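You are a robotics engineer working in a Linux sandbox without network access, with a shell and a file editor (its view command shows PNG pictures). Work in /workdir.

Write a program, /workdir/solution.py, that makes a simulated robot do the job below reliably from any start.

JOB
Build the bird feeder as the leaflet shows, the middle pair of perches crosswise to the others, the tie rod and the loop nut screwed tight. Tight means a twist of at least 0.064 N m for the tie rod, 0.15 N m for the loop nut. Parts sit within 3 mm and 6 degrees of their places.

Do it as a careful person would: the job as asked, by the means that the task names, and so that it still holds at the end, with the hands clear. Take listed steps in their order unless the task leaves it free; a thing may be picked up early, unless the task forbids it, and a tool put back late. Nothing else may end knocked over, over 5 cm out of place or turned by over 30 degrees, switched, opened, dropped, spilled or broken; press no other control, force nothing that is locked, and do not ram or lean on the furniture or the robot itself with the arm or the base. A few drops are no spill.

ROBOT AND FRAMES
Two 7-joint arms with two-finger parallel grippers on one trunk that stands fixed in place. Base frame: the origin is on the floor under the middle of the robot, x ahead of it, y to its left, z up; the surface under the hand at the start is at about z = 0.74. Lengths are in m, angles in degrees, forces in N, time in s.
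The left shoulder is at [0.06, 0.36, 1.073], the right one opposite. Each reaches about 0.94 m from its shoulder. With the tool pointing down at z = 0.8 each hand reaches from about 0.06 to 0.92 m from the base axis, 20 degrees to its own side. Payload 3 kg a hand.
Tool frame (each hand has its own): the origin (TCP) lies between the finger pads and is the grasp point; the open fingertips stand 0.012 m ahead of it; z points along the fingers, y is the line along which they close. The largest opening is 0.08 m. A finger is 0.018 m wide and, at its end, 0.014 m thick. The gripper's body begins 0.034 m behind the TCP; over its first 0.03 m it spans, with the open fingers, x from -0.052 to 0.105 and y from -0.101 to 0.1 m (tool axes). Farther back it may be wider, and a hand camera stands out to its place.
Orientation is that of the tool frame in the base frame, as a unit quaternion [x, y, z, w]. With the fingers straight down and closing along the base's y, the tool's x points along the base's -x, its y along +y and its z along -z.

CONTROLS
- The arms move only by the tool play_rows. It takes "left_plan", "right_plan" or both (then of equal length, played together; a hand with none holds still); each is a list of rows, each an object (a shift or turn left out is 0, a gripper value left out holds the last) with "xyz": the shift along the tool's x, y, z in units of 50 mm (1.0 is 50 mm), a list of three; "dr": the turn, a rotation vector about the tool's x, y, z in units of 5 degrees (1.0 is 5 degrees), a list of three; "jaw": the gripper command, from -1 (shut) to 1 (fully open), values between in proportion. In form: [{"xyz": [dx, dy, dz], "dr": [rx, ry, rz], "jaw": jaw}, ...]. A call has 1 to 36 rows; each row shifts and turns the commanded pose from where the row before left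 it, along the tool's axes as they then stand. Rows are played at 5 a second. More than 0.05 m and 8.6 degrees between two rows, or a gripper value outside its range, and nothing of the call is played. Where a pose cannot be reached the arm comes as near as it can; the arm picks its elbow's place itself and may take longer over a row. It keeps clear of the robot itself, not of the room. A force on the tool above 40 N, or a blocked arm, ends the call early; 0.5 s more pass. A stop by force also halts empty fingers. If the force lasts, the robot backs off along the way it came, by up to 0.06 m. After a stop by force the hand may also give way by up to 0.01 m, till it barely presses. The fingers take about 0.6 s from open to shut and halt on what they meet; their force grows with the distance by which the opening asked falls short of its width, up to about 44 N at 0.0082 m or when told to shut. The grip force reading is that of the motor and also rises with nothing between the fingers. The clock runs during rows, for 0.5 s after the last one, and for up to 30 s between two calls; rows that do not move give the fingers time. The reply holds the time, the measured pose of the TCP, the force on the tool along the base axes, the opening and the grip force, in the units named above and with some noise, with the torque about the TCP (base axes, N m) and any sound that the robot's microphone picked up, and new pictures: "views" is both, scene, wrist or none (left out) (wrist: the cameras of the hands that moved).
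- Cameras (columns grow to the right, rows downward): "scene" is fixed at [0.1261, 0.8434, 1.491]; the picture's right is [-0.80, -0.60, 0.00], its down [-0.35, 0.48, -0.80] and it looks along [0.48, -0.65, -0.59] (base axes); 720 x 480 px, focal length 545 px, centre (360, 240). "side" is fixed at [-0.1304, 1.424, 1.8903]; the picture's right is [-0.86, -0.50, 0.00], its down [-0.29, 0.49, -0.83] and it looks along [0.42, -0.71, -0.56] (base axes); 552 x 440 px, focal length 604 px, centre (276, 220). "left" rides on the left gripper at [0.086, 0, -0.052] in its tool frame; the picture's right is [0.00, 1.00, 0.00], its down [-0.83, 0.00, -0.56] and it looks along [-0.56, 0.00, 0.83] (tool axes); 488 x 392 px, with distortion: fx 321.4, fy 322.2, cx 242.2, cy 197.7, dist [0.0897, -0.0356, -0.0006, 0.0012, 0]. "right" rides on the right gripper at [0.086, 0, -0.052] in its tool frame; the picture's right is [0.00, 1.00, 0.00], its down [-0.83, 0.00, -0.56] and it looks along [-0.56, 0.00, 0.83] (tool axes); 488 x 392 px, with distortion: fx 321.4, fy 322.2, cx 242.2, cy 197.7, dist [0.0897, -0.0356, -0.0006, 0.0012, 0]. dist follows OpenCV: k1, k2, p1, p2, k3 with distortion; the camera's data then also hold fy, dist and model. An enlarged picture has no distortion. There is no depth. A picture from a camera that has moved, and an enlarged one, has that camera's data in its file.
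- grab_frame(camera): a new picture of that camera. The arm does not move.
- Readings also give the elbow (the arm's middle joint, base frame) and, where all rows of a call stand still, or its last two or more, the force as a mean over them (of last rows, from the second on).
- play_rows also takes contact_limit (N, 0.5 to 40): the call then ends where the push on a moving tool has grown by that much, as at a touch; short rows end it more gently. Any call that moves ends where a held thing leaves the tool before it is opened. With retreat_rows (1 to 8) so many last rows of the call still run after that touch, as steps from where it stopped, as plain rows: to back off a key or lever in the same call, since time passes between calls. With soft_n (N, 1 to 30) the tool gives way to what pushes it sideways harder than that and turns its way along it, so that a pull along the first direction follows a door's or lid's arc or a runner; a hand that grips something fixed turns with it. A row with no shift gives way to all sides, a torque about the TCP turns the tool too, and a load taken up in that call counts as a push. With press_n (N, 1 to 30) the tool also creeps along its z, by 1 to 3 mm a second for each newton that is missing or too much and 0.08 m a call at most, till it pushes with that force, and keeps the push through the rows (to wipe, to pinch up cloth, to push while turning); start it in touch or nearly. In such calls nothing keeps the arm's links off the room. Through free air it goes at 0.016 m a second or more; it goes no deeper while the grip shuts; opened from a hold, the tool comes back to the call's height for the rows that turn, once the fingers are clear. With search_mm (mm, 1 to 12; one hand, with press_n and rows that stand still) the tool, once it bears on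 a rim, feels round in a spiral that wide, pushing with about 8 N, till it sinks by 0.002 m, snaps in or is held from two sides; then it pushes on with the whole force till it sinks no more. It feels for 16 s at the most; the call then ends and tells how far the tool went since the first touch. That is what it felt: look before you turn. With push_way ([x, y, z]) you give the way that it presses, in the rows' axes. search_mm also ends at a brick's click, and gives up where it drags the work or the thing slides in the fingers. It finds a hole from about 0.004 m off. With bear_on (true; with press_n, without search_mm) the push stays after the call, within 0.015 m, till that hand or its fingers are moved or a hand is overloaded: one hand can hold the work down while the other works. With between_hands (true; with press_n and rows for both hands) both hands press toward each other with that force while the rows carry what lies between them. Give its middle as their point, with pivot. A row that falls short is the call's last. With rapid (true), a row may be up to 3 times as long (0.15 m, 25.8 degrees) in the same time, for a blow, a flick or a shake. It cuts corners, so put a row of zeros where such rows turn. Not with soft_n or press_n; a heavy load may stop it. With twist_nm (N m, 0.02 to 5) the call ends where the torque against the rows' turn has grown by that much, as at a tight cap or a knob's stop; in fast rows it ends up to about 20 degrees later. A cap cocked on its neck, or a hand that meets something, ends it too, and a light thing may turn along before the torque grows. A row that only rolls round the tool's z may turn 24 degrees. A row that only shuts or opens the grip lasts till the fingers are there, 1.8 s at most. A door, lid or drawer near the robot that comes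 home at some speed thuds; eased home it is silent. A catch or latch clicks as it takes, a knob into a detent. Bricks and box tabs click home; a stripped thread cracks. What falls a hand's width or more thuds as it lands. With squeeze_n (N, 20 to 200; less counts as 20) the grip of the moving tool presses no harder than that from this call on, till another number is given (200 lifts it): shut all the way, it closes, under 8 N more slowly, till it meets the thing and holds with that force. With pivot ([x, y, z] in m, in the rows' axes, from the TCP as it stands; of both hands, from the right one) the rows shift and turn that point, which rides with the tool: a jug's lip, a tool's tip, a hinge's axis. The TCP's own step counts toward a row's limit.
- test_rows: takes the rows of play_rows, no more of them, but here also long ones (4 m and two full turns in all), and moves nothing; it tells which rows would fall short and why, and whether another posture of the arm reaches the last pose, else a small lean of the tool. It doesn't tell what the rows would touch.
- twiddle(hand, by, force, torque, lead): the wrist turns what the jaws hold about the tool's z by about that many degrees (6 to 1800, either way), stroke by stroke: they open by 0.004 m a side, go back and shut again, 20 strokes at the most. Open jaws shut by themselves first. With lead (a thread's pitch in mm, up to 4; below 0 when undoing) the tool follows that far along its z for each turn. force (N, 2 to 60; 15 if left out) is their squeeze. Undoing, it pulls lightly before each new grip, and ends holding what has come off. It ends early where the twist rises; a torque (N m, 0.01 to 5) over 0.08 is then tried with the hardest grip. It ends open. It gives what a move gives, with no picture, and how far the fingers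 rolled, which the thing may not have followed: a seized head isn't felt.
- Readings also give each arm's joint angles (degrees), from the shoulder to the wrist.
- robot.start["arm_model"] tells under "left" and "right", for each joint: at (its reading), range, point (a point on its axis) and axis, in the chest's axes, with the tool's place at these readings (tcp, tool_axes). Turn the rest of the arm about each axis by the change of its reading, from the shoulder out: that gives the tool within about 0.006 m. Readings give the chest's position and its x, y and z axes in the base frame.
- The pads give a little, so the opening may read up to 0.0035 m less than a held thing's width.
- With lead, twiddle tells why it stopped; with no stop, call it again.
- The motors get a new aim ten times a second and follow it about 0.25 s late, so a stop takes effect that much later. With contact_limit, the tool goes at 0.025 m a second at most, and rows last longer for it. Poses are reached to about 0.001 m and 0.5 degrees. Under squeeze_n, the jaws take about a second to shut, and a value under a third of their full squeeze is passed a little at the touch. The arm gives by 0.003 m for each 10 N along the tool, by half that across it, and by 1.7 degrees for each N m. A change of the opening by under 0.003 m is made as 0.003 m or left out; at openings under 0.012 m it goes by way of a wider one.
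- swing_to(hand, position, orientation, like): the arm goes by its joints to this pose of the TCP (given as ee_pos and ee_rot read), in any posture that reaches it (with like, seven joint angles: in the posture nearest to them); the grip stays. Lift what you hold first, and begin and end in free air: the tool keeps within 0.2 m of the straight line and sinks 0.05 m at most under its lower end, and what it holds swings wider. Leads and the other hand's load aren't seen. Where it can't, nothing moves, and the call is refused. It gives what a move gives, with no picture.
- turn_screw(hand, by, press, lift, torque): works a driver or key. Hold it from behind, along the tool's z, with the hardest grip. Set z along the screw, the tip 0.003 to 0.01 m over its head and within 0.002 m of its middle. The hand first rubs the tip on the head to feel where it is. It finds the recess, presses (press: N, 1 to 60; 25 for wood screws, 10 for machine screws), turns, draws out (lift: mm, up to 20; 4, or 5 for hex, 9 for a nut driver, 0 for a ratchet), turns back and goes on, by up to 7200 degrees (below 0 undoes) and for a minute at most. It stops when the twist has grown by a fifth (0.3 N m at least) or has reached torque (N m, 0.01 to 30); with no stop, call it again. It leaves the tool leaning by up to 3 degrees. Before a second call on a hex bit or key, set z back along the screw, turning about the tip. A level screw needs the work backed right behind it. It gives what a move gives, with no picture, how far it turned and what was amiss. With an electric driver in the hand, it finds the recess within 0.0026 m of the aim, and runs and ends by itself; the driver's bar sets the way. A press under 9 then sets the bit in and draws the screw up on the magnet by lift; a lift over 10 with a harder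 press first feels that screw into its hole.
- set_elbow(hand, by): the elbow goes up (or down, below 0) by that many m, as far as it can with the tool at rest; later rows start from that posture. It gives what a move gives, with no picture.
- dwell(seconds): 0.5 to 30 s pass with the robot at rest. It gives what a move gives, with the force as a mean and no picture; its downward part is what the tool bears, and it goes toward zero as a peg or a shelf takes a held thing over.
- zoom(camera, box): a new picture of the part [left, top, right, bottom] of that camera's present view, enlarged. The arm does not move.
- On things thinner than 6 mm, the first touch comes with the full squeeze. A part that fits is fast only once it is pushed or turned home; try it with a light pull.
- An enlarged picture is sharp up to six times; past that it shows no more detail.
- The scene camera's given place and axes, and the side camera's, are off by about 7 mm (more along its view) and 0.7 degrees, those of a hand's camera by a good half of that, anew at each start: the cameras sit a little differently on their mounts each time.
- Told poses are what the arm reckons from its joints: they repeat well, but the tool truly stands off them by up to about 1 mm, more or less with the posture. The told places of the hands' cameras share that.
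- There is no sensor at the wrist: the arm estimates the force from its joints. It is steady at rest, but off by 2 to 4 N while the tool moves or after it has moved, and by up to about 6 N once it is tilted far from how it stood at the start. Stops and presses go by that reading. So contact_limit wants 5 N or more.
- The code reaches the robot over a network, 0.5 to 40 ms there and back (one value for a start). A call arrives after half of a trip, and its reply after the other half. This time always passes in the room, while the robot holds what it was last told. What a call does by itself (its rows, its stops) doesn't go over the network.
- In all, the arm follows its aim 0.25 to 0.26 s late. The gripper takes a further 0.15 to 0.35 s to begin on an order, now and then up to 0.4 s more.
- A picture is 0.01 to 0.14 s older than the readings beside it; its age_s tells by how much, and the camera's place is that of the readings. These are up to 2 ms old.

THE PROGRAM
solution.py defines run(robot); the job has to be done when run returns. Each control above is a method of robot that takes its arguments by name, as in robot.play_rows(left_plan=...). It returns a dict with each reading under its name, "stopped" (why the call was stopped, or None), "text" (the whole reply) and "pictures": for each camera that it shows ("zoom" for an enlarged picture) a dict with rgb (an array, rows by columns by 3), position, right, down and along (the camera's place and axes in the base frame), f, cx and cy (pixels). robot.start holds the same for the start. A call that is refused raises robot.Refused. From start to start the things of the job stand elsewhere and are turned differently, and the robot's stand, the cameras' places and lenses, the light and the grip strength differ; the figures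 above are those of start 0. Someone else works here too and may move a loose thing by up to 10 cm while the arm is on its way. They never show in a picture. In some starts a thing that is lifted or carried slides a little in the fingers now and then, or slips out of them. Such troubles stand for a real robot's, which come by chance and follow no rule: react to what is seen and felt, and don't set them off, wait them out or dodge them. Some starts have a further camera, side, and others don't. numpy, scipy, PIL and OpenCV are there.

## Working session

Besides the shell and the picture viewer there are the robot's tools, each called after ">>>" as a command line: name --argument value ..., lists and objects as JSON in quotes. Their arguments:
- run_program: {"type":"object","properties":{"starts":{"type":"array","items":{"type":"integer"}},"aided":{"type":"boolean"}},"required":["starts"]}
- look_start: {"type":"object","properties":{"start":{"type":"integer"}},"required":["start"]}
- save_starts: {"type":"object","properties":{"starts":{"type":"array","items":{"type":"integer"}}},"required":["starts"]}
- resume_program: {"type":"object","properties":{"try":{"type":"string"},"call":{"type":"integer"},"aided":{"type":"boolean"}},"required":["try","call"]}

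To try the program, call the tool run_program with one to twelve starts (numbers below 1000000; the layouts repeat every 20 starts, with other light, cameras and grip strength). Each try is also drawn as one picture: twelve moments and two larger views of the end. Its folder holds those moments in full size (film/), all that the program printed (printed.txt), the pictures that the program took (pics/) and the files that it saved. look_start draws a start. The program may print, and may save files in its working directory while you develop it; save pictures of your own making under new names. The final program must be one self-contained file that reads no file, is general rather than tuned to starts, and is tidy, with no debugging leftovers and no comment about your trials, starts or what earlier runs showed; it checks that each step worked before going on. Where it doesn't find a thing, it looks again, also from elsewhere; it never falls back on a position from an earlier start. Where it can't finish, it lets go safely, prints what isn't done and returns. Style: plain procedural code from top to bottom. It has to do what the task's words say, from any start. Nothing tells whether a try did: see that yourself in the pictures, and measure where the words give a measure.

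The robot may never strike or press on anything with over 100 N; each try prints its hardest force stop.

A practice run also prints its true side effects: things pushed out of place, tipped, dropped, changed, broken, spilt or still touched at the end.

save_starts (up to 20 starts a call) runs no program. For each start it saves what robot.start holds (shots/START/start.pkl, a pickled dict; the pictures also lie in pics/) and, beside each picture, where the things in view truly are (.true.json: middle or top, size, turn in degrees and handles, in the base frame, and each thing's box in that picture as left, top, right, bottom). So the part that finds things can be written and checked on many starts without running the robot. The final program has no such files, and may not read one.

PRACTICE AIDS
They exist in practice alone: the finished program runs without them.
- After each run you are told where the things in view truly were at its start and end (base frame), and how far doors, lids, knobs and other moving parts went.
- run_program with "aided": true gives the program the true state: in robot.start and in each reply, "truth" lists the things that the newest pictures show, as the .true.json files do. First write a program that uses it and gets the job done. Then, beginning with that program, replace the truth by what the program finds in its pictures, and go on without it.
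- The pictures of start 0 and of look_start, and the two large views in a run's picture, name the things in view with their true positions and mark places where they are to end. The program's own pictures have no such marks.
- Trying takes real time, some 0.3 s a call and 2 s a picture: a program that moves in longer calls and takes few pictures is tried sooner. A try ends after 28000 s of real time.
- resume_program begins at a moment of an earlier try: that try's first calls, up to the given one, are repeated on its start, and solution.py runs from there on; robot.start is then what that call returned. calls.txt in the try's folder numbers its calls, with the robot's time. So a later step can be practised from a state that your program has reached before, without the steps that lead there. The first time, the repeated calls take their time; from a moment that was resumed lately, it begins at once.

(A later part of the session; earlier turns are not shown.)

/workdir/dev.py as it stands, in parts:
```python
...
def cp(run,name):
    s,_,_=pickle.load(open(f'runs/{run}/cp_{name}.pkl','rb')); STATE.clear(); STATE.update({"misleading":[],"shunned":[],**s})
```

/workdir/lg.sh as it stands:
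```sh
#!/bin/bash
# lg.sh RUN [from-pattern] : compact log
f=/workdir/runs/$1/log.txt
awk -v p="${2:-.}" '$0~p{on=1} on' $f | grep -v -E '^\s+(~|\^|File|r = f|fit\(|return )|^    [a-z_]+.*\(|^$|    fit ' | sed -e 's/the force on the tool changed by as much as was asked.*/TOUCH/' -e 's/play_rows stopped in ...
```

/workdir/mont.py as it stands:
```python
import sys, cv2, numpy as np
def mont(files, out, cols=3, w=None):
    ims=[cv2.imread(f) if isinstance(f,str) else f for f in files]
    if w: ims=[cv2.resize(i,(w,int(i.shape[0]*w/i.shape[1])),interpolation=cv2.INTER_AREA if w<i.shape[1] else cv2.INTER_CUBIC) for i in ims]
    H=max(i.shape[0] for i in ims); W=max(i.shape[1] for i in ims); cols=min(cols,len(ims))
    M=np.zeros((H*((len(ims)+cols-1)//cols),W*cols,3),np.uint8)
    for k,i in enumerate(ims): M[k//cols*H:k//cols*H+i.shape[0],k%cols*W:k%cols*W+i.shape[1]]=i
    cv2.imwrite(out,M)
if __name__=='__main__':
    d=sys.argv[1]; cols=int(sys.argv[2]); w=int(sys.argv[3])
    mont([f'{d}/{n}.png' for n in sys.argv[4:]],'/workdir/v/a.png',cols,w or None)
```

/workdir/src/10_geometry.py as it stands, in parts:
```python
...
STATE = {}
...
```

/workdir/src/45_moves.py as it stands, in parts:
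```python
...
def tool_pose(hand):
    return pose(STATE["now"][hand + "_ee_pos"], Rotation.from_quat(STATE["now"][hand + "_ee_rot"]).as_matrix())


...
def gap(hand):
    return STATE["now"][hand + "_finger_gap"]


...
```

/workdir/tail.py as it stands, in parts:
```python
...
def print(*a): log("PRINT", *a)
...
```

```bash
cd /workdir && ./lg.sh 028_start34 "STEP 10 block" 200 | head -70
```

```text
[808s c507 v106] STEP 10 block
[814s c511 v107]   looked block [('block', 0.56, 'err [ 0.1 -0.1  0.2] lean 0.2/0 yaw 113.9/-66.0')]
[816s c512 v107] PRINT Fitting the block: the left arm finds no clear way.
[816s c512 v107] checkpoint h2 cpu 110 real 908
[836s c517 v109]   located err [-0.4  0.3  0. ] lean 0.0/0 yaw -141.7/129.0
[843s c521 v110]   looked block [('block', 0.57, 'err [ 0.3 -0.   0.2] lean 0.2/0 yaw 113.8/-66.0')]
[844s c522 v110] PRINT Fitting the block: the left arm finds no clear way.
[844s c522 v110] checkpoint h3 cpu 125 real 944
[864s c527 v112]   located err [-0.3  0.3  0. ] lean 0.0/0 yaw -141.7/129.0
[871s c531 v113]   looked block [('block', 0.54, 'err [ 0.2 -0.   0.2] lean 0.2/0 yaw 113.8/-66.0')]
[873s c532 v113] PRINT Fitting the block: the left arm finds no clear way.
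[873s c532 v113] checkpoint h4 cpu 140 real 978
[893s c537 v115]   located err [-0.5  0.2  0. ] lean 0.0/0 yaw -141.8/129.0
[900s c541 v116]   looked block [('block', 0.56, 'err [0.3 0.1 0.3] lean 0.2/0 yaw 113.7/-66.0')]
[901s c542 v116] PRINT Fitting the block: the left arm finds no clear way.
[901s c542 v116] checkpoint h5 cpu 158 real 1016
[923s c547 v118]   located err [-0.2 -0.   0. ] lean 0.0/0 yaw -142.1/129.0
[930s c551 v119]   looked block [('block', 0.57, 'err [ 0.3 -0.1  0.1] lean 0.2/0 yaw 113.8/-66.0')]
[932s c552 v119] PRINT Fitting the block: the left arm finds no clear way.
[932s c552 v119] checkpoint h6 cpu 174 real 1053
[951s c557 v121]   located err [-0.7  0.6  0. ] lean 0.0/0 yaw -142.0/129.0
[958s c561 v122]   looked block [('block', 0.56, 'err [ 0.2 -0.1  0.3] lean 0.2/0 yaw 113.8/-66.0')]
[960s c562 v122] PRINT Fitting the block: the left arm finds no clear way.
[960s c562 v122] checkpoint h7 cpu 187 real 1087
[979s c567 v124]   located err [-0.2  0.5  0. ] lean 0.0/0 yaw -141.7/129.0
[987s c571 v125]   looked block [('block', 0.57, 'err [ 0.3 -0.1  0.2] lean 0.2/0 yaw 113.8/-66.0')]
[988s c572 v125] PRINT Fitting the block: the left arm finds no clear way.
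[988s c572 v125] checkpoint h8 cpu 204 real 1127
[1009s c577 v127]   located err [-0.6  0.5  0. ] lean 0.0/0 yaw -141.8/129.0
[1016s c581 v128]   looked block [('block', 0.56, 'err [ 0.4 -0.1  0.2] lean 0.2/0 yaw 113.8/-66.0')]
[1018s c582 v128] PRINT Fitting the block: the left arm finds no clear way.
[1018s c582 v128] checkpoint h9 cpu 222 real 1166
[1040s c587 v130]   located err [-0.6  0.6  0. ] lean 0.0/0 yaw -141.9/129.0
[1047s c591 v131]   looked block [('block', 0.56, 'err [ 0.2 -0.   0.2] lean 0.2/0 yaw 113.9/-66.0')]
[1049s c592 v131] PRINT Fitting the block: the left arm finds no clear way.
[1049s c592 v131] checkpoint h10 cpu 238 real 1203
[1069s c597 v133]   located err [-0.7  0.7  0. ] lean 0.0/0 yaw -141.9/129.0
[1077s c601 v134]   looked block [('block', 0.56, 'err [ 0.4 -0.1  0.1] lean 0.2/0 yaw 113.9/-66.0')]
[1078s c602 v134] PRINT Fitting the block: the left arm finds no clear way.
[1078s c602 v134] checkpoint h11 cpu 253 real 1240
[1098s c607 v136]   located err [ 0.1 -0.3  0. ] lean 0.0/0 yaw -141.7/129.0
[1106s c611 v137]   looked block [('block', 0.57, 'err [ 0.2 -0.3  0.2] lean 0.2/0 yaw 113.8/-66.0')]
[1107s c612 v137] PRINT Fitting the block: the left arm finds no clear way.
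[1107s c612 v137] checkpoint h12 cpu 271 real 1279
[1128s c617 v139]   located err [-0.7  0.8  0. ] lean 0.0/0 yaw -141.7/129.0
[1135s c621 v140]   looked block [('block', 0.56, 'err [ 0.3 -0.2  0.1] lean 0.2/0 yaw 113.9/-66.0')]
[1137s c622 v140] PRINT Fitting the block: the left arm finds no clear way.
[1137s c622 v140] PRINT Stopped, as the block can't be fitted. Not fitted: block, perch, perch, tube, roof, nut.
[1145s c624 v140] checkpoint end cpu 284 real 1319
```

```bash
cd /workdir && cat src/45_moves.py src/70_handle.py
```

```text
# ---------------------------------------------------------------- moving the robot

class Hitch(Exception):
    """A step didn't work; the step is tried again from a new look."""


def other(hand):
    return HANDS[hand == "left"]


def tool_pose(hand):
    return pose(STATE["now"][hand + "_ee_pos"], Rotation.from_quat(STATE["now"][hand + "_ee_rot"]).as_matrix())


def posture(hand):
    return np.radians(STATE["now"][hand + "_joint angles"])


def gap(hand):
    return STATE["now"][hand + "_finger_gap"]


def held_by(hand):
    return next((thing for thing in STATE["things"] if thing.get("hand") == hand), None)


def note(reply):
    """Keeps a reply's readings, and the places of the things in the hands."""
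    STATE["now"] = reply
    for thing in filter(None, map(held_by, HANDS)):
        thing["pose"] = tool_pose(thing["hand"]) @ thing["hold"]
    return reply


def play(robot, hand, rows, **options):
    try:
        return note(robot.play_rows(**{hand + "_plan": rows}, **options))
    except robot.Refused as refusal:
        raise Hitch(f"a move was refused: {refusal}")


def check_grip(hand):
    """Raises a hitch if the thing that the hand held has left it."""
    thing = held_by(hand)
    if thing and ("left the tool" in (STATE["now"]["stopped"] or "")
                  or gap(hand) < max(0.5 * thing["width"] - 0.001, thing["width"] - 0.012)):
        forget(thing)
        STATE["astray"] = True
        raise Hitch(f"the {thing['kind']} has slipped out of the fingers")


def set_opening(robot, hand, opening):
    if abs(gap(hand) - opening) > 0.002:
        play(robot, hand, [{"jaw": float(opening / 0.04 - 1)}])


def shut(robot, hand, squeeze):
    play(robot, hand, [{"jaw": -1.0}], squeeze_n=squeeze)


def glide(robot, hand, target, pace=0.02, **options):
    """Moves the tool straight to a pose, by pace (m) a row; tells whether it got there."""
    start = tool_pose(hand)
    distance, angle = difference(start, target)
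    count = int(max(distance / pace, angle / min(7.0, 500 * pace))) + 1
    poses = [between(start, target, k / count) for k in range(count + 1)]
    steps = [inverse(a) @ b for a, b in zip(poses, poses[1:])]
    rows = [{"xyz": (step[:3, 3] / 0.05).tolist(), "dr": (np.degrees(rotation_vector(step[:3, :3])) / 5).tolist()}
            for step in steps]
    for first in range(0, count, 36):
        reply = play(robot, hand, rows[first:first + 36], **options)
        check_grip(hand)
        if reply["stopped"]:
            return False
    distance, angle = difference(tool_pose(hand), target)
    return distance < 0.004 and angle < 2.5


def feel_to(robot, hand, target, pace=0.004, limit=9.0):
    """Glides slowly, and stops at a touch; the force is only an estimate, so the touch has to repeat."""
    last = None
    for _ in range(5):
        if glide(robot, hand, target, pace, contact_limit=limit):
            return True
        if last is not None and difference(last, tool_pose(hand))[0] < 0.0012:
            break
        last = tool_pose(hand)
    return False


def settle(robot, hand, target, within=0.00025):
    """Takes up what is left of the way to a pose."""
    for _ in range(3):
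        distance, angle = difference(tool_pose(hand), target)
        if distance < within and angle < 1000 * within:
            break
        glide(robot, hand, target, 0.004)


def swing(robot, hand, joints):
    """Swings an arm to a posture; tells whether the robot has taken that way."""
    target = chain(hand, joints[None])[0][0]
    try:
        reply = note(robot.swing_to(hand=hand, position=target[:3, 3].tolist(), like=np.degrees(joints).tolist(),
                                    orientation=Rotation.from_matrix(target[:3, :3]).as_quat().tolist()))
    except robot.Refused:
        STATE["refused"].append((hand, posture(hand), joints))
        return False
    check_grip(hand)
    if difference(tool_pose(hand), target)[0] > 0.01:
        raise Hitch(f"a swing fell short: {reply['stopped']}")
    return True


def swing_there(robot, hand, goal):
    """Takes an arm to a posture by a clear route, and by another one where the robot refuses a swing."""
    thing, idle = held_by(hand), other(hand)
    boxes = hand_boxes(gap(hand)) + ([part_box(thing["kind"], thing["hold"])] if thing else [])
    tree = surroundings(extra=np.concatenate([arm_cloud(idle, posture(idle), gap(idle)),
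                                              cloud_of(filter(None, [held_by(idle)]))]))
    STATE["refused"] = []
    for _ in range(5):
        route = find_route(hand, posture(hand), goal, boxes, tree)
        if route is None:
            break
        if all(swing(robot, hand, stop) for stop in route):
            return
    raise Hitch(f"the {hand} arm finds no clear way")


def park(robot, hand):
    if np.abs(posture(hand) - STATE["home", hand]).max() > 0.1:
        swing_there(robot, hand, STATE["home", hand])


def travel(robot, hand, goal):
    """Takes an arm to a posture, with the other arm parked."""
    park(robot, other(hand))
    swing_there(robot, hand, goal)


def detour(hand, goal):
    """A cost for the way from the present posture."""
    return 0.15 * np.abs(goal - posture(hand)).max()


# ---------------------------------------------------------------- taking parts, putting them down, handing them over

MIDDLE = np.array([0.45, 0.0, TABLE])       # of the part of the table that both hands reach
MEETING_SPOTS = [(x, y, TABLE + z) for x, z in ((0.42, 0.17), (0.58, 0.17), (0.4, 0.32), (0.56, 0.42))
                 for y in (-0.2, 0.0, 0.2)]


def approach(place, grip):
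    """The tool's poses on the way to a grip, from where it takes a last look."""
    end = place @ grip["pose"]
    return [shift(z=0.055) @ end @ shift(z=-0.03), shift(z=0.04) @ end, shift(z=0.02) @ end, end]


def troubles_at(hand, place):
    """How often something has gone wrong with a hand's tool at about this pose."""
    apart = [difference(place, tried) for name, tried in STATE["troubles"] if name == hand]
    return sum(distance < 0.015 and angle < 20 for distance, angle in apart)


def find_ways(hand, kind, places, grips, tree, path_to=approach, margin=0.003):
    """The ways in which a hand can have a part at one of some places in one of some grips, the easiest first."""
    ways = []
    for opening in sorted({grip["opening"] for grip in grips}):
        options = [{"hand": hand, "grip": grip, "number": number, "place": place @ symmetry}
                   for grip in grips if grip["opening"] == opening
                   for number, place in enumerate(places) for symmetry in SYMMETRIES[kind]]
        paths = [path_to(option["place"], option["grip"]) for option in options]
        for cost, k, first in workable(hand, paths, hand_boxes(opening), tree, margin) if paths else ():
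            troubles = troubles_at(hand, paths[k][-1])
            ways.append({**options[k], "cost": cost + troubles, "troubles": troubles, "posture": first})
    return sorted(ways, key=cost_of)


def cost_of(way):
    return way["cost"]


def best_of_each_grip(ways):
    return list({id(way["grip"]): way for way in ways[::-1]}.values())


def ways_to_take(thing, hand, grips, margin=0.002):
    return find_ways(hand, thing["kind"], [thing["pose"]], grips, surroundings(), margin=margin)


def present_grip(thing):
    return {**thing["grip"], "pose": inverse(thing["hold"])}


def sharpen(robot, hand, thing):
    """Measures a loose part from where the hand is about to take it; it may turn out to lie another way."""
    view = photograph(robot, hand, corners_of([thing]))
    views, seen, fits = thing.get("views", []) + [view], thing["pose"], []
    tries = [(seen, (4, 4, 1.2, 1, 1, 4), 0.0), (seen, (6, 6, 6, 7, 7, 7), 0.06)]
    tries += [(rival, (5, 5, 3, 3, 3, 7), 0.08) for rival in thing.pop("rivals", [])]
    for guess, spread, doubt in [(seen, (2, 2, 0.3, 1, 1, 0.01), 0.0)] if thing.get("standing") else tries:
        thing["pose"] = guess
        frame = guess if thing.get("standing") else shift(*middle_of(thing["kind"], guess))
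        motion, share = measure(views, [thing], frame, spread, 10)
        fits.append((share - doubt, motion @ guess))
        if max(fit[0] for fit in fits) > 0.7:
            break
    share, thing["pose"] = max(fits, key=lambda fit: fit[0])
    if min(share, share_shown([view], [thing])) < SEEN:
        STATE["misleading"] += thing.get("views", [])
        raise Hitch(f"the {thing['kind']} isn't where it was seen")
    thing["views"] = views[:2]


def measure_hold(views, thing):
    """Finds how a part sits in the fingers, which it may have slid or swung in."""
    frame, first = tool_pose(thing["hand"]), thing["first hold"]
    swing = np.degrees(0.003 / SHAPES[thing["kind"]]["radius"])
    close, wide = (1.5, 0.5, 1.5, 0.5, min(swing, 3), 0.7), (5, 1, 5, 2, min(4 * swing, 10), 3)
    tries = [(0, close, 4, 0.0, 0.6), (0, wide, 14, 0.05, 0.5)]
    tries += [(angle, wide, 10, 0.12, 0.6) for angle in (12, -12, 24, -24, 40, -40)]
    fits = []
    for angle, spread, search, doubt, enough in tries:
        thing["pose"] = frame @ shift(z=0.005) @ turn("y", angle) @ shift(z=-0.005) @ first
        motion, share = measure(views, [thing], frame, spread, search)
        fits.append((share - doubt, inverse(frame) @ motion @ thing["pose"], doubt))
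        if max(fit[0] for fit in fits) > enough and (doubt or difference(motion @ frame, frame)[0] < 0.003):
            break
    share, hold, doubt = max(fits, key=lambda fit: fit[0])
    if share >= SEEN:
        thing.update({"hold": hold, "first hold": hold if doubt else first})
    thing["pose"] = frame @ thing["hold"]
    if share < SEEN:
        raise Hitch(f"the {thing['kind']} doesn't sit in the fingers as it should")


def grasp(robot, hand, thing, grip):
    shut(robot, hand, 36)
    if not -0.005 < gap(hand) - grip["width"] < 0.003 or gap(hand) < 0.0015:
        set_opening(robot, hand, grip["opening"])
        raise Hitch(f"the fingers have missed the {thing['kind']}")
    thing.update(hand=hand, grip=grip, width=gap(hand), standing=False, views=[])
    thing["hold"] = thing["first hold"] = inverse(grip["pose"])
    note(STATE["now"])


def release(robot, hand):
    thing = held_by(hand)
    thing["hand"] = None
    set_opening(robot, hand, thing["grip"]["opening"])


def way_out(robot, hand):
    """Takes a hand back, turned as it is, along the way by which it came in among the things."""
    while STATE.get(("way out", hand)):
        glide(robot, hand, pose(STATE["way out", hand].pop(0)[:3, 3], tool_pose(hand)[:3, :3]), 0.008)


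def reach_for(robot, thing, way):
    """Brings the open fingers round a part; gives False if a last look calls for another way."""
    hand, grip = way["hand"], way["grip"]
    thing["pose"] = way["place"]
    STATE["troubles"].append((hand, way["place"] @ grip["pose"]))
    set_opening(robot, hand, grip["opening"])
    travel(robot, hand, way["posture"])
    sharpen(robot, hand, thing)
    path = approach(thing["pose"], grip)
    distance, angle = difference(path[0], tool_pose(hand))
    if distance > 0.02 or angle > 12 or hand_room(np.array(path), hand_boxes(grip["opening"]), surroundings()).min() < 0.0003:
        return False
    STATE["way out", hand] = [path[1], path[0]]
    if not (glide(robot, hand, path[1], 0.012) and feel_to(robot, hand, path[-1])):
        raise Hitch(f"the hand can't get to the {thing['kind']}")
    settle(robot, hand, path[-1], 0.0007)
    return True


def take(robot, thing, way):
    """Picks a part up, and off the tie rod if it is on that; gives False if a last look calls for another way."""
    if not reach_for(robot, thing, way):
        return False
    hand = way["hand"]
    grasp(robot, hand, thing, way["grip"])
    STATE["troubles"].pop()
    rise = TABLE + ROD_TOP + 0.025 - thing["pose"][2, 3] if thing.pop("on rod", False) else 0.08
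    STATE["way out", hand] = [shift(z=rise) @ tool_pose(hand)]
    way_out(robot, hand)
    return True


def free_places(thing, near, rest):
    """Poses in which a part could lie in some way on open spots of the table, near a point."""
    kind = thing["kind"]
    grid = np.stack(np.meshgrid(np.arange(0.28, 0.8, 0.02), np.arange(-0.6, 0.6, 0.02)), -1).reshape(-1, 2)
    room = cKDTree(surroundings(thing).data[:, :2]).query(grid)[0] - SHAPES[kind]["radius"]
    merit = np.minimum(room, 0.08) - 0.25 * np.linalg.norm(grid - near[:2], axis=1)
    beyond = [STATE["area"].find_simplex(grid + 0.015 * way[:2, 0]) < 0 for way in quarters(4)]
    merit[(room < 0.02) | np.any(beyond, 0)] = -np.inf
    places = []
    while np.isfinite(merit.max()) and len(places) < 48:
        spot = grid[merit.argmax()]
        merit[np.linalg.norm(grid - spot, axis=1) < 0.07] = -np.inf
        places += [shift(*spot) @ turned @ shift(*-middle_of(kind, rest)[:2]) @ rest for turned in quarters(8)]
    return places


def put_down(robot, hand, places=()):
    """Lays the held part on the table: at one of some places if it can, else anywhere, best the right way up."""
    thing = held_by(hand)
    kind, near = thing["kind"], (tool_pose(hand)[:3, 3] + MIDDLE) / 2
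    try:
        measure_hold([photograph(robot, hand, corners_of([thing]))], thing)
    except Hitch as hitch:
        print("Going by the last look:", hitch)
    as_held = rests(kind, *(pose(rotation=(tool(0, tilt) @ thing["hold"])[:3, :3]) for tilt in (0, -25)))
    ways = find_ways(hand, kind, places, [present_grip(thing)], surroundings(), margin=0.001)
    for rest in RESTS[kind] + [shift(z=height) @ rest for height in (0.002, 0.015) for rest in as_held]:
        ways = ways or find_ways(hand, kind, free_places(thing, near, rest), [present_grip(thing)], surroundings(),
                                 margin=0.001)
    if not ways:
        raise Hitch(f"there is no way to put the {kind} down")
    travel(robot, hand, ways[0]["posture"])
    path = approach(ways[0]["place"], ways[0]["grip"])
    STATE["way out", hand] = [path[1], path[0]]
    glide(robot, hand, path[2], 0.01)
    feel_to(robot, hand, shift(z=0.001) @ path[-1], 0.003)
    release(robot, hand)
    thing["score"] = 0.5
    way_out(robot, hand)


def plan_relay(thing, takes, fitters):
    """A way to take a part, and places to lay it on from which a hand can take it to build it in."""
    kind, tree = thing["kind"], surroundings(thing)
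    places = free_places(thing, MIDDLE, RESTS[kind][0])
    goals = sorted((way for hand, grips in fitters.items() for way in find_ways(hand, kind, places, grips, tree)),
                   key=cost_of)[:10]
    plans = []
    for first in takes[:14]:
        puts = find_ways(first["hand"], kind, [goal["place"] for goal in goals], [first["grip"]], tree)
        if puts:
            plans.append((first["cost"] + puts[0]["cost"], first, [goals[put["number"]]["place"] for put in puts[:3]]))
    return min(plans, key=lambda plan: plan[0])[1:] if plans else None


def backed(place):
    """The tool's poses on its way straight in to a pose."""
    return [place @ shift(z=-back) for back in (0.06, 0.03, 0.0)]


def meeting_poses(kind, giver, given, taken):
    """A part's poses, round the origin, in which two tools hold it from their own sides; the tie rod hangs upright."""
    middle = (given[:3, 3] + taken[:3, 3]) / 2
    if kind == "rod":
        return [quarter @ shift(*-middle) for quarter in quarters(8)]
    apart = unit(taken[:3, 2] - given[:3, 2]) * (1 if giver == "left" else -1)
    both = unit(-given[:3, 2] - taken[:3, 2] + 0.02 * np.cross(apart, (0.3, 0.5, 0.8)))
    frame = pose(middle, np.column_stack([np.cross(apart, both), apart, both]))
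    return [turn("y", roll) @ inverse(frame) for roll in (0, -45, -90)]


def plan_meeting(kind, giver, given, grips):
    """Where two hands can meet so that the other one gets a part in one of some grips: a cost and their ways."""
    taker, tree = other(giver), surroundings()
    crowd = cKDTree(np.concatenate([apply(given["pose"], box_points(hand_boxes(opening)))
                                    for opening in (given["width"], given["opening"])] + [SHAPES[kind]["cloud"]]))
    pairs = [(grip, symmetry) for grip in grips for symmetry in SYMMETRIES[kind][::1 + len(SYMMETRIES[kind]) // 9]]
    rooms = [hand_room(np.array(backed(symmetry @ grip["pose"])), hand_boxes(grip["opening"]), crowd, -1.0).min()
             for grip, symmetry in pairs]
    options = []
    for k in np.argsort(rooms)[::-1][:4]:
        grip, symmetry = pairs[k]
        options += [(grip, symmetry, shift(*spot) @ place, 0.004 / rooms[k] + 3 * (spot[2] - TABLE))
                    for place in meeting_poses(kind, giver, given["pose"], symmetry @ grip["pose"])
                    for spot in MEETING_SPOTS if rooms[k] > 0.003]
    if not options:
        return None
    boxes = hand_boxes(given["opening"])
    gives = workable(giver, [backed(place @ given["pose"])[::-1] for _, _, place, _ in options],
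                     boxes + [part_box(kind, inverse(given["pose"]))], tree, 0.02)
    plans = []
    for cost, number, first in gives[:12]:
        grip, symmetry, place, extra = options[number]
        ways = workable(taker, [backed(place @ symmetry @ grip["pose"])], hand_boxes(grip["opening"]), tree, 0.02)
        if ways and arm_room(taker, ways[0][2][None], cKDTree(arm_cloud(giver, first, given["opening"])))[0] > 0.015:
            plans.append({"cost": cost + ways[0][0] + extra, "postures": (first, ways[0][2]), "grip": grip,
                          "symmetry": symmetry})
    return min(plans, key=cost_of, default=None)


def plan_handover(thing, takes, fitters):
    """A way to take a part from which the other hand can take it over to build it in."""
    plans = []
    for first in takes:
        meeting = plan_meeting(thing["kind"], first["hand"], first["grip"], fitters.get(other(first["hand"]), []))
        if meeting:
            plans.append((first["cost"] + meeting["cost"], first))
        if len(plans) == 4:
            break
    return min(plans, key=lambda plan: plan[0])[1] if plans else None


def hand_over(robot, giver, grips):
    thing, taker = held_by(giver), other(giver)
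    measure_hold([photograph(robot, giver, corners_of([thing]))], thing)
    meeting = plan_meeting(thing["kind"], giver, present_grip(thing), grips)
    if meeting is None:
        raise Hitch(f"the hands can't meet to pass the {thing['kind']}")
    grip, given = meeting["grip"], thing["grip"]
    set_opening(robot, taker, grip["opening"])
    travel(robot, giver, meeting["postures"][0])
    swing_there(robot, taker, meeting["postures"][1])
    views = [photograph(robot, hand, corners_of([thing])) for hand in (giver, taker)]
    measure_hold(views[:1], thing)
    motion, share = measure(views[1:], [thing], shift(*middle_of(thing["kind"], thing["pose"])), (2, 2, 2, 1.5, 1.5, 1.5), 6)
    if share < SEEN:
        raise Hitch(f"the {taker} hand doesn't see the {thing['kind']} that it is to take")
    path = backed(motion @ thing["pose"] @ meeting["symmetry"] @ grip["pose"])
    STATE["way out", taker] = path[:1]
    if not (glide(robot, taker, path[1], 0.01) and feel_to(robot, taker, path[2])):
        raise Hitch(f"the {taker} hand can't get to the {thing['kind']}")
    settle(robot, taker, path[2], 0.0005)
    grasp(robot, taker, thing, grip)
    STATE["way out", taker], STATE["way out", giver] = [], backed(tool_pose(giver))[:1]
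    set_opening(robot, giver, given["opening"])
    way_out(robot, giver)
    park(robot, giver)


def righting_grips(kind):
    """The grips in which a part can be laid down the right way up."""
    grips = [grip for grip in FITTING[kind] + CARRYING[kind] if (RESTS[kind][0] @ grip["pose"])[2, 2] < -0.45]
    return [grip for grip in grips if hand_room((RESTS[kind][0] @ grip["pose"])[None], hand_boxes(grip["opening"]),
                                                cKDTree(cloud_of([])))[0] > 0.002]


def rearrange(robot, thing, fitters):
    """Takes a part that can't be taken as it is to be fitted; hands it to a hand that fits it, or lays it better."""
    kind = thing["kind"]
    ways = [way for hand in HANDS for way in ways_to_take(thing, hand, FITTING[kind] + CARRYING[kind], 0.0005)]
    takes = sorted(best_of_each_grip(sorted(ways, key=cost_of)), key=cost_of)
    if not takes:
        thing["score"], thing["views"] = 0.0, []
        raise Hitch(f"no hand can get at the {kind}")
    first, places = plan_relay(thing, takes, fitters) or (None, ())
    takers = None
    for grips in (fitters, dict.fromkeys(HANDS, righting_grips(kind))):
        if first is None and (first := plan_handover(thing, takes, grips)):
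            takers = grips
    if take(robot, thing, first or takes[0]):
        if takers:
            hand_over(robot, first["hand"], takers[other(first["hand"])])
        if takers is not fitters:
            put_down(robot, thing["hand"], places)
```

```bash
cd /workdir && ls runs/028_start36 runs/028_start36/film | head -40; sed -n 150,162p runs/028_start36/calls.txt | cut -c1-330; cat dev.py vw.py; grep -n "cone" src/30_parts.py src/40_hand.py
```

```text
runs/028_start36:
calls.txt
cp_end.pkl
cp_h1.pkl
cp_h10.pkl
cp_h11.pkl
cp_h2.pkl
cp_h3.pkl
cp_h4.pkl
cp_h5.pkl
cp_h6.pkl
cp_h7.pkl
cp_h8.pkl
cp_h9.pkl
cp_s0.pkl
cp_s1.pkl
film
film.png
log.txt
pics
printed.txt
solution.py
v001.pkl
v002.pkl
v003.pkl
v004.pkl
v005.pkl
v006.pkl
v007.pkl
v008.pkl
v009.pkl
v010.pkl
v011.pkl
v012.pkl
v013.pkl
v014.pkl
v015.pkl
v016.pkl
v017.pkl
v018.pkl
150 285.3 s play_rows
151 286.2 s play_rows
152 286.9 s play_rows
153 287.8 s play_rows
154 288.9 s play_rows
155 294.3 s play_rows
156 295.3 s play_rows
157 299.8 s play_rows
158 302.5 s swing_to
159 305.6 s swing_to
160 305.6 s zoom
161 313.2 s swing_to
162 313.2 s zoom
import pickle, glob, sys, os, time, json
for f in sorted(glob.glob('/workdir/src/*.py')): exec(compile(open(f).read(),f,'exec'))
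from mont import mont
np.set_printoptions(precision=4,suppress=True,linewidth=160)
def loadraw(p): return pickle.load(open(p+'.pkl','rb'))
def rawview(p):
    c=loadraw(p); A=np.array([c['right'],c['down'],c['along']]).T; U,_,V=np.linalg.svd(A)
    return dict(rgb=c['rgb'],f=c['f'],centre=np.array([c['cx'],c['cy']])-0.5,pose=pose(c['position'],U@V),raw=c)
def draw(view,items,scale=2,screens=NOTHING):
    im=cv2.resize(view['rgb'][:,:,::-1].copy(),None,fx=scale,fy=scale,interpolation=cv2.INTER_CUBIC)
    for shape,place in items:
        pts,_=edge_samples(view,shape,place,screens,count=400)
        for u in project(view,apply(place,pts))[0]: cv2.circle(im,tuple(np.round(((u+0.5)*scale-0.5)*16).astype(int).tolist()),14,(255,0,255),-1,cv2.LINE_AA,4)
    return im
def sview(p):
    c=loadraw(p); v=rawview(p); r=c['read']
    if 'dist' in c:
        K=np.array([[c['f'],0,c['cx']-.5],[0,c['fy'],c['cy']-.5],[0,0,1]]); K2=K.copy(); K2[0,0]=K2[1,1]=v['f']=c['f']*1.05
        v['rgb']=cv2.undistort(c['rgb'],K,np.array(c['dist'],float),None,K2)
    T={h:pose(r[h+'_ee_pos'],Rotation.from_quat(r[h+'_ee_rot']).as_matrix()) for h in HANDS}
    h=min(HANDS,key=lambda h:np.linalg.norm((T[h]@CAMERA)[:3,3]-v['pose'][:3,3])); v['hand']=h; v['wide']=v['f']<450; v['tool']=T[h]
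    v['screens']=apply(T[h],box_triangles(hand_boxes(r[h+'_finger_gap'])[:4])); return v
def truth(n):
    T={}
    for f in glob.glob(f'shots/{n}/pics/*.true.json'):
        for t in json.load(open(f))['things']: T[t['name'],tuple(t['centre'])]=t
    return list(T.values())
NAMES={'feeder dish':'dish','tie rod':'rod','perch':'perch','seed tube':'tube','port block':'block','seed cone':'cone','feeder roof':'roof','loop nut':'nut'}
def true_thing(t):
    k=NAMES[t['name']]; R=turn('z',t['yaw'])@(turn('x',180) if t['tilt']>150 else turn('y',t['tilt']) if k=='perch' else np.eye(4))
    return dict(kind=k,pose=shift(*t['centre'])@R@shift(*-SHAPES[k]['middle']),score=1.0)
def true_world(n):
    STATE.clear(); STATE.update(shunned=[],troubles=[],refused=[],misleading=[]); STATE['floor']=TABLE+.0015; st=pickle.load(open(f'shots/{n}/start.pkl','rb')); set_up_arms(st)
    STATE['things']=[true_thing(t) for t in truth(n)]; rod=things_of('rod')[0]; rod['standing']=True
    yaw=[heading(p['pose']) for p in things_of('perch') if lean_of(p['pose'])<3]; yaw=np.degrees(np.angle(np.sum(np.exp(1j*np.radians(yaw)))))-90
    STATE['things'].append(dict(kind='rack',fixed=True,pose=shift(*rod['pose'][:2,3],TABLE)@turn('z',yaw)))
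    x=max(max(t['pose'][0,3] for t in STATE['things'] if t['pose'][1,3]>0.05)+0.06,rod['pose'][0,3]+0.08)
    STATE['things'].append(dict(kind='leaflet',fixed=True,pose=shift(x,0.3,TABLE))); STATE['wall']=x+0.25
    return st
def load(run,n):
    d=pickle.load(open(f'runs/{run}/v{n:03d}.pkl','rb')); v=d['view']; v['rgb']=cv2.imdecode(v['rgb'],1)
    STATE.clear(); STATE.update({"misleading":[],"shunned":[],"troubles":[],"refused":[],**d["state"]}); v['truth']=d['truth']; v['size']=np.array(v['rgb'].shape[1::-1]); return v
def cp(run,name):
    s,_,_=pickle.load(open(f'runs/{run}/cp_{name}.pkl','rb')); STATE.clear(); STATE.update({"misleading":[],"shunned":[],**s})
# vw.py run:n[:raw] ... -> v/a.png with model overlays
from dev import *
ims=[]
for a in sys.argv[1:]:
    p=a.split(':'); v=load(p[0],int(p[1]))
    th=[t for t in STATE['things'] if t['kind'] not in('leaflet',)]
    s=690/v['rgb'].shape[1]
    im=cv2.resize(v['rgb'][:,:,::-1].copy(),None,fx=s,fy=s,interpolation=cv2.INTER_CUBIC)
    if len(p)<3:
        for t in th:
            try: pts,_=edge_samples(v,SHAPES[t['kind']],t['pose'],triangles_of(o for o in th if o is not t),count=200)
            except Exception: continue
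            for u in project(v,apply(t['pose'],pts))[0]: cv2.circle(im,tuple(np.round(((u+0.5)*s-0.5)*16).astype(int).tolist()),14,(255,0,255),-1,cv2.LINE_AA,4)
    cv2.putText(im,a,(5,18),0,0.55,(255,255,255),2); ims.append(im)
if len(ims)%2 and len(ims)>1: ims.append(ims[0]*0)
cv2.imwrite('v/a.png',np.vstack([np.hstack(ims[i:i+2]) for i in range(0,len(ims),2)]))
src/30_parts.py:19:    "cone": [loft(32, [(6.7, 0), (20.2, 0), (20.2, 2), (10.05, 18), (10.05, 28), (6.7, 28), (6.7, 0)])],
src/30_parts.py:35:NUMBERS = {"dish": 1, "rod": 1, "cone": 1, "block": 3, "perch": 6, "tube": 3, "roof": 1, "nut": 1}
src/30_parts.py:36:COLOURS = {"dish": "green", "block": "green", "cone": "gold", "perch": "gold", "nut": "gold", "roof": "orange",
src/30_parts.py:49:SYMMETRIES = {"dish": quarters(4), "rod": quarters(12), "cone": quarters(24), "block": quarters(2),
src/30_parts.py:61:         "cone": rests("cone", np.eye(4), turn("y", 180), turn("y", 112)),
src/30_parts.py:87:    "cone": [grip(shift(7 * MM, 0, 33.5 * MM) @ tool(0, -65), 20, 16)],
src/30_parts.py:98:    "cone": pinch((0, 0, 23), np.eye(4), 20, (3, 8)) + pinch((0, 0, 2), np.eye(4), 40, (2, 7)),
```

```bash
cd /workdir && python3 vw.py 028_start36:30 028_start36:31 028_start36:32:raw 028_start36:33:raw 2>&1 | tail -3
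```

```text
(no output)
```

View /workdir/v/a.png

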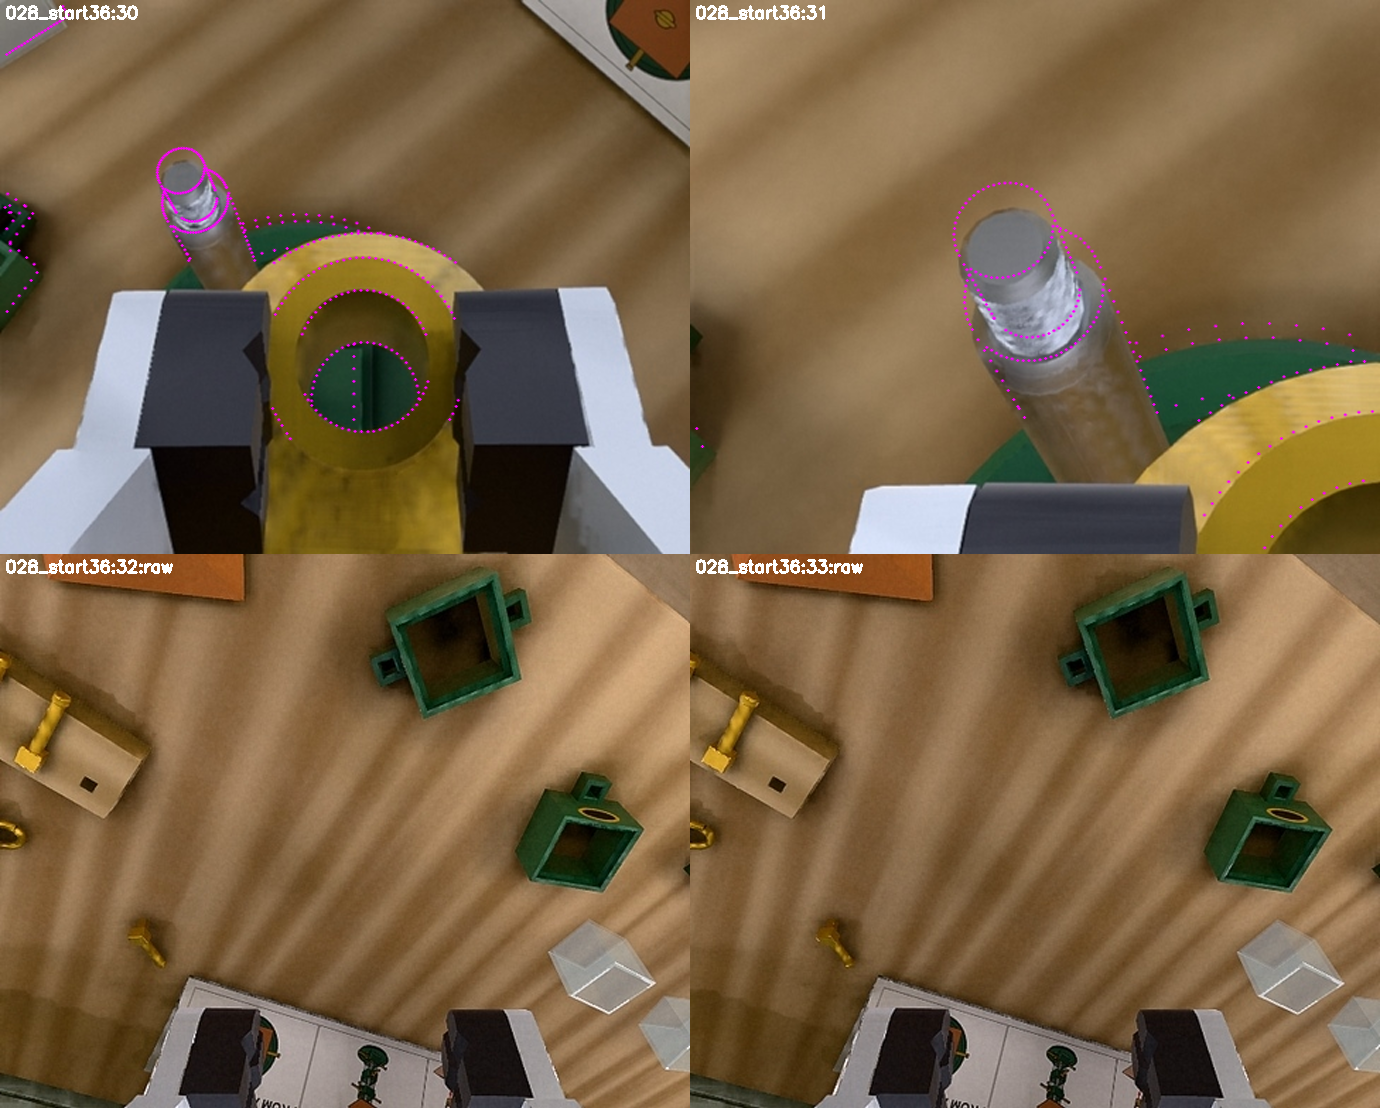

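```bash
cd /workdir && cat src/30_parts.py; cat > t40.py <<'E'
from dev import *
for name in ('s1','h1','h2'):
    cp('028_start36',name)
    print(name,[ (h,tool_pose(h)[:3,3],STATE['now'][h+'_ft_force'],STATE['now'][h+'_wrist_torque'],gap(h)) for h in ('left',)])
    for t in STATE['things']:
        if t['kind'] in('cone','rod','dish'): print('  ',t['kind'],t['pose'][:3,3],t['pose'][:3,2])
E
python3 t40.py
```

```text
# ---------------------------------------------------------------- the parts (sizes in mm, z up as they are built in)

TABLE = 0.74
ROD_TOP = 0.300     # heights over the table in the finished feeder
ROD_FOOT = 0.012


def socket(outer, inner, bottom, top, chamfer):
    return [(inner, bottom), (outer, bottom), (outer, top), (inner + chamfer, top), (inner, top - chamfer),
            (inner, bottom)]


LEANING = turn("y", 28)
WIRE = [(12.5 + 2.8 * np.cos(a), 2.8 * np.sin(a)) for a in np.linspace(0, 2 * np.pi, 13)]
SHAPES = {kind: make_shape(lofts) for kind, lofts in {
    "dish": [loft(48, [(0, 0), (71, 0), (80.1, 16.3), (77, 16.3), (68, 5.2), (30, 5.2)]),
             loft(4, [(29, 5.2), (29, 15), (25.2, 15), (25.2, 19.3), (24.5, 20), (5, 20), (4, 19), (4, 10), (0, 10)])],
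    "rod": [loft(24, [(0, 0), (4, 0), (4, 8), (5.96, 8), (5.96, 271.9), (3.94, 271.9), (3.94, 287.5), (0, 287.5)])],
    "cone": [loft(32, [(6.7, 0), (20.2, 0), (20.2, 2), (10.05, 18), (10.05, 28), (6.7, 28), (6.7, 0)])],
    "block": [loft(4, [(26.5, 0), (29, 0), (29, 38), (26.5, 38), (25.4, 37.1), (25.4, 33), (22, 33), (22, 5),
                       (25.4, 5), (25.4, 0.9), (26.5, 0)])]
             + [loft(4, socket(9, 4.4, 0, 12, 1), shift(side * 38 * MM)) for side in (1, -1)],
    "perch": [loft(4, [(0, -11), (4, -11), (4, 0)]), rounded_box(6.95, 9.95, 0.9),
              loft(20, [(3.96, 7), (3.96, 46), (4.3, 46.2), (4.75, 46.7), (4.93, 47.3), (4.93, 50.3), (4.8, 50.95),
                        (4.43, 51.5), (3.88, 51.87), (3.23, 52), (0, 52)], shift(z=4.95 * MM) @ turn("y", 90))],
    "tube": [loft(4, [(22, 0), (24.2, 0), (25, 0.8), (25, 49.2), (24.2, 50), (22, 50), (22, 0)])],
    "roof": [loft(4, [(0, 5), (55, 5), (55, 7), (11.5, 26.6), (0, 26.6)]), loft(4, socket(29, 25.6, 0, 5, 0.01)),
             loft(24, [(11.9, 26.6), (11.9, 40), (6.6, 40), (6.6, 26.6)])],
    "nut": [loft(24, [(0, 12), (4, 12), (4, 1), (5.1, 0), (10.4, 0), (10.9, 0.5), (10.9, 16), (8.6, 18.3), (0, 18.3)]),
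            loft(24, WIRE, shift(z=30.5 * MM) @ turn("x", 90))],
    "rack": [box((-22, 248), (-20, 40), (0, 22)), loft(4, [(15, 22), (15, 60), (7, 60), (7, 30)])]
            + [loft(4, [(6, 22.1), (5, 22.1), (5, 12)], shift((48 + 36 * k) * MM)) for k in range(6)],
    "leaflet": [apply(LEANING, box((0, 2), (-210, 210), (5, 302)))],
}.items()}
NUMBERS = {"dish": 1, "rod": 1, "cone": 1, "block": 3, "perch": 6, "tube": 3, "roof": 1, "nut": 1}
COLOURS = {"dish": "green", "block": "green", "cone": "gold", "perch": "gold", "nut": "gold", "roof": "orange",
           "tube": "pale", "rod": "pale"}


THREADS = {"rod": 8 * MM, "nut": 6 * MM}     # how far each is screwed
PITCH = 1.25 * MM


def quarters(count):
    return [turn("z", 360 * k / count) for k in range(count)]


# The turns that leave a part as it was.
SYMMETRIES = {"dish": quarters(4), "rod": quarters(12), "cone": quarters(24), "block": quarters(2),
              "perch": quarters(1), "roof": quarters(4), "nut": quarters(2),
              "tube": quarters(4) + [shift(z=0.05) @ turn("x", 180) @ q for q in quarters(4)]}


def rests(kind, *turns):
    return [shift(z=TABLE - apply(way, SHAPES[kind]["corners"])[:, 2].min()) @ way for way in turns]


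# The ways in which a part can lie on the table; the first is the right way up.
RESTS = {"dish": rests("dish", np.eye(4)),
         "rod": rests("rod", turn("y", 90)),
         "cone": rests("cone", np.eye(4), turn("y", 180), turn("y", 112)),
         "block": rests("block", np.eye(4), turn("x", 180), turn("x", 90)),
         "perch": rests("perch", turn("y", 13), turn("x", 180), turn("y", 2) @ turn("x", 90),
                        turn("y", 2) @ turn("x", -90)),
         "tube": rests("tube", np.eye(4), turn("x", 90)),
         "roof": rests("roof", np.eye(4), turn("x", 143)),
         "nut": rests("nut", np.eye(4), turn("x", 105))}
# A perch's bar may also lie on an edge, of the rack or the dish, and the tie rod may lie across other things.
ASKEW = {"perch": [shift(z=TABLE + 22 * MM) @ turn("y", 2), *rests("perch", turn("y", -15))],
         "rod": [shift(z=25 * MM) @ RESTS["rod"][0], *rests("rod", turn("y", 84), turn("y", 96))]}


def grip(place, width, spare=14):
    """The tool's pose in a part's frame, the part's width between the pads, and the opening that clears it."""
    return {"pose": place, "width": width * MM, "opening": min(width + spare, 79) * MM}


def pinch(point, frame, width, backs, tilts=range(-180, 180, 15)):
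    """Grips from all round one line of closing (the frame's y), with the pads drawn back from it by backs."""
    return [grip(shift(*np.multiply(point, MM)) @ frame @ tool(yaw, tilt) @ shift(z=-back * MM), width)
            for yaw in (0, 180) for tilt in tilts for back in backs]


# Grips with which a part can be built in: the tie rod then passes beside the hand.
FITTING = {
    "rod": [grip(shift(z=260 * MM) @ tool(0), 12, 24)],
    "cone": [grip(shift(7 * MM, 0, 33.5 * MM) @ tool(0, -65), 20, 16)],
    "block": [grip(turn("z", yaw) @ shift(-26 * MM, 0, 28 * MM) @ tool(0, 37), 58) for yaw in (0, 90)],
    "perch": [grip(shift(6.5 * MM, 0, 15 * MM) @ tool(180, 21), 13, 9)],
    "tube": [grip(shift(-22 * MM, 0, 37 * MM) @ tool(0, 40), 50)],
    "roof": [grip(shift(z=39.5 * MM) @ tool(yaw), 24, 14) for yaw in (0, 45)],
    "nut": [grip(shift(z=32 * MM) @ tool(0), 5.6, 34)],
}
# Grips that only serve to move a part or to hand it over.
CARRYING = {
    "dish": [grip(shift(z=18 * MM) @ tool(0), 50, 24)],
    "rod": [g for z in (144, 120, 168) for g in pinch((0, 0, z), np.eye(4), 12, (6, 8.5), (-90, 90))],
    "cone": pinch((0, 0, 23), np.eye(4), 20, (3, 8)) + pinch((0, 0, 2), np.eye(4), 40, (2, 7)),
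    "block": [g for x in (-15, 0, 15) for g in pinch((x, 0, 19), np.eye(4), 58, (10,), range(0, 360, 30))]
             + pinch((0, 0, 25), turn("z", 90), 58, (4,), range(-60, 61, 30)),
    "perch": pinch((0, 0, 5), np.eye(4), 13, (8,)) + pinch((34, 0, 5), np.eye(4), 7.6, (8.5,))
             + pinch((34, 0, 5), turn("x", 90), 7.6, (8.5,))
             + pinch((22.5, 0, 5), turn("z", 90), 59, (8,), range(0, 360, 30))
             + pinch((21.5, 0, 5), turn("y", -13) @ turn("z", 90), 59, (6,), range(-45, 46, 15)),
    "tube": [g for x in (0, 14) for g in pinch((x, 0, 25), np.eye(4), 50, (20,), range(-90, 91, 15))],
    "roof": pinch((0, 0, 33), np.eye(4), 24, (2, 7)) + pinch((0, 0, 2.5), np.eye(4), 58, (10,)),
    "nut": [g for yaw in (0, 90) for g in pinch((0, 0, 8), turn("z", yaw), 22, (3, 6))],
}


s1 [('left', array([0.3301, 0.5794, 1.1698]), [0.5, -0.8, 0.7], [0.06, 0.28, 0.0], 0.0801)]
   dish [0.6189 0.106  0.74  ] [-0.  0.  1.]
   cone [0.4903 0.4592 0.7393] [-0.001   0.0002  1.    ]
   rod [0.6191 0.106  0.752 ] [0. 0. 1.]
h1 [('left', array([0.6135, 0.0985, 0.945 ]), [-1.6, 0.0, 3.9], [-0.17, 0.09, -0.12], 0.0109)]
   dish [0.6189 0.106  0.74  ] [-0.  0.  1.]
   rod [0.6191 0.106  0.752 ] [ 0. -0.  1.]
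   cone [0.6184 0.1049 0.9116] [-0.0068  0.0033  1.    ]
h2 [('left', array([0.3304, 0.5799, 1.1695]), [0.1, 0.3, -5.0], [-0.09, 0.36, -0.13], 0.0109)]
   dish [0.6189 0.106  0.74  ] [0. 0. 1.]
   rod [0.6191 0.106  0.752 ] [-0. -0.  1.]
   cone [0.3573 0.5798 1.148 ] [-0.9051 -0.0088  0.4251]
```

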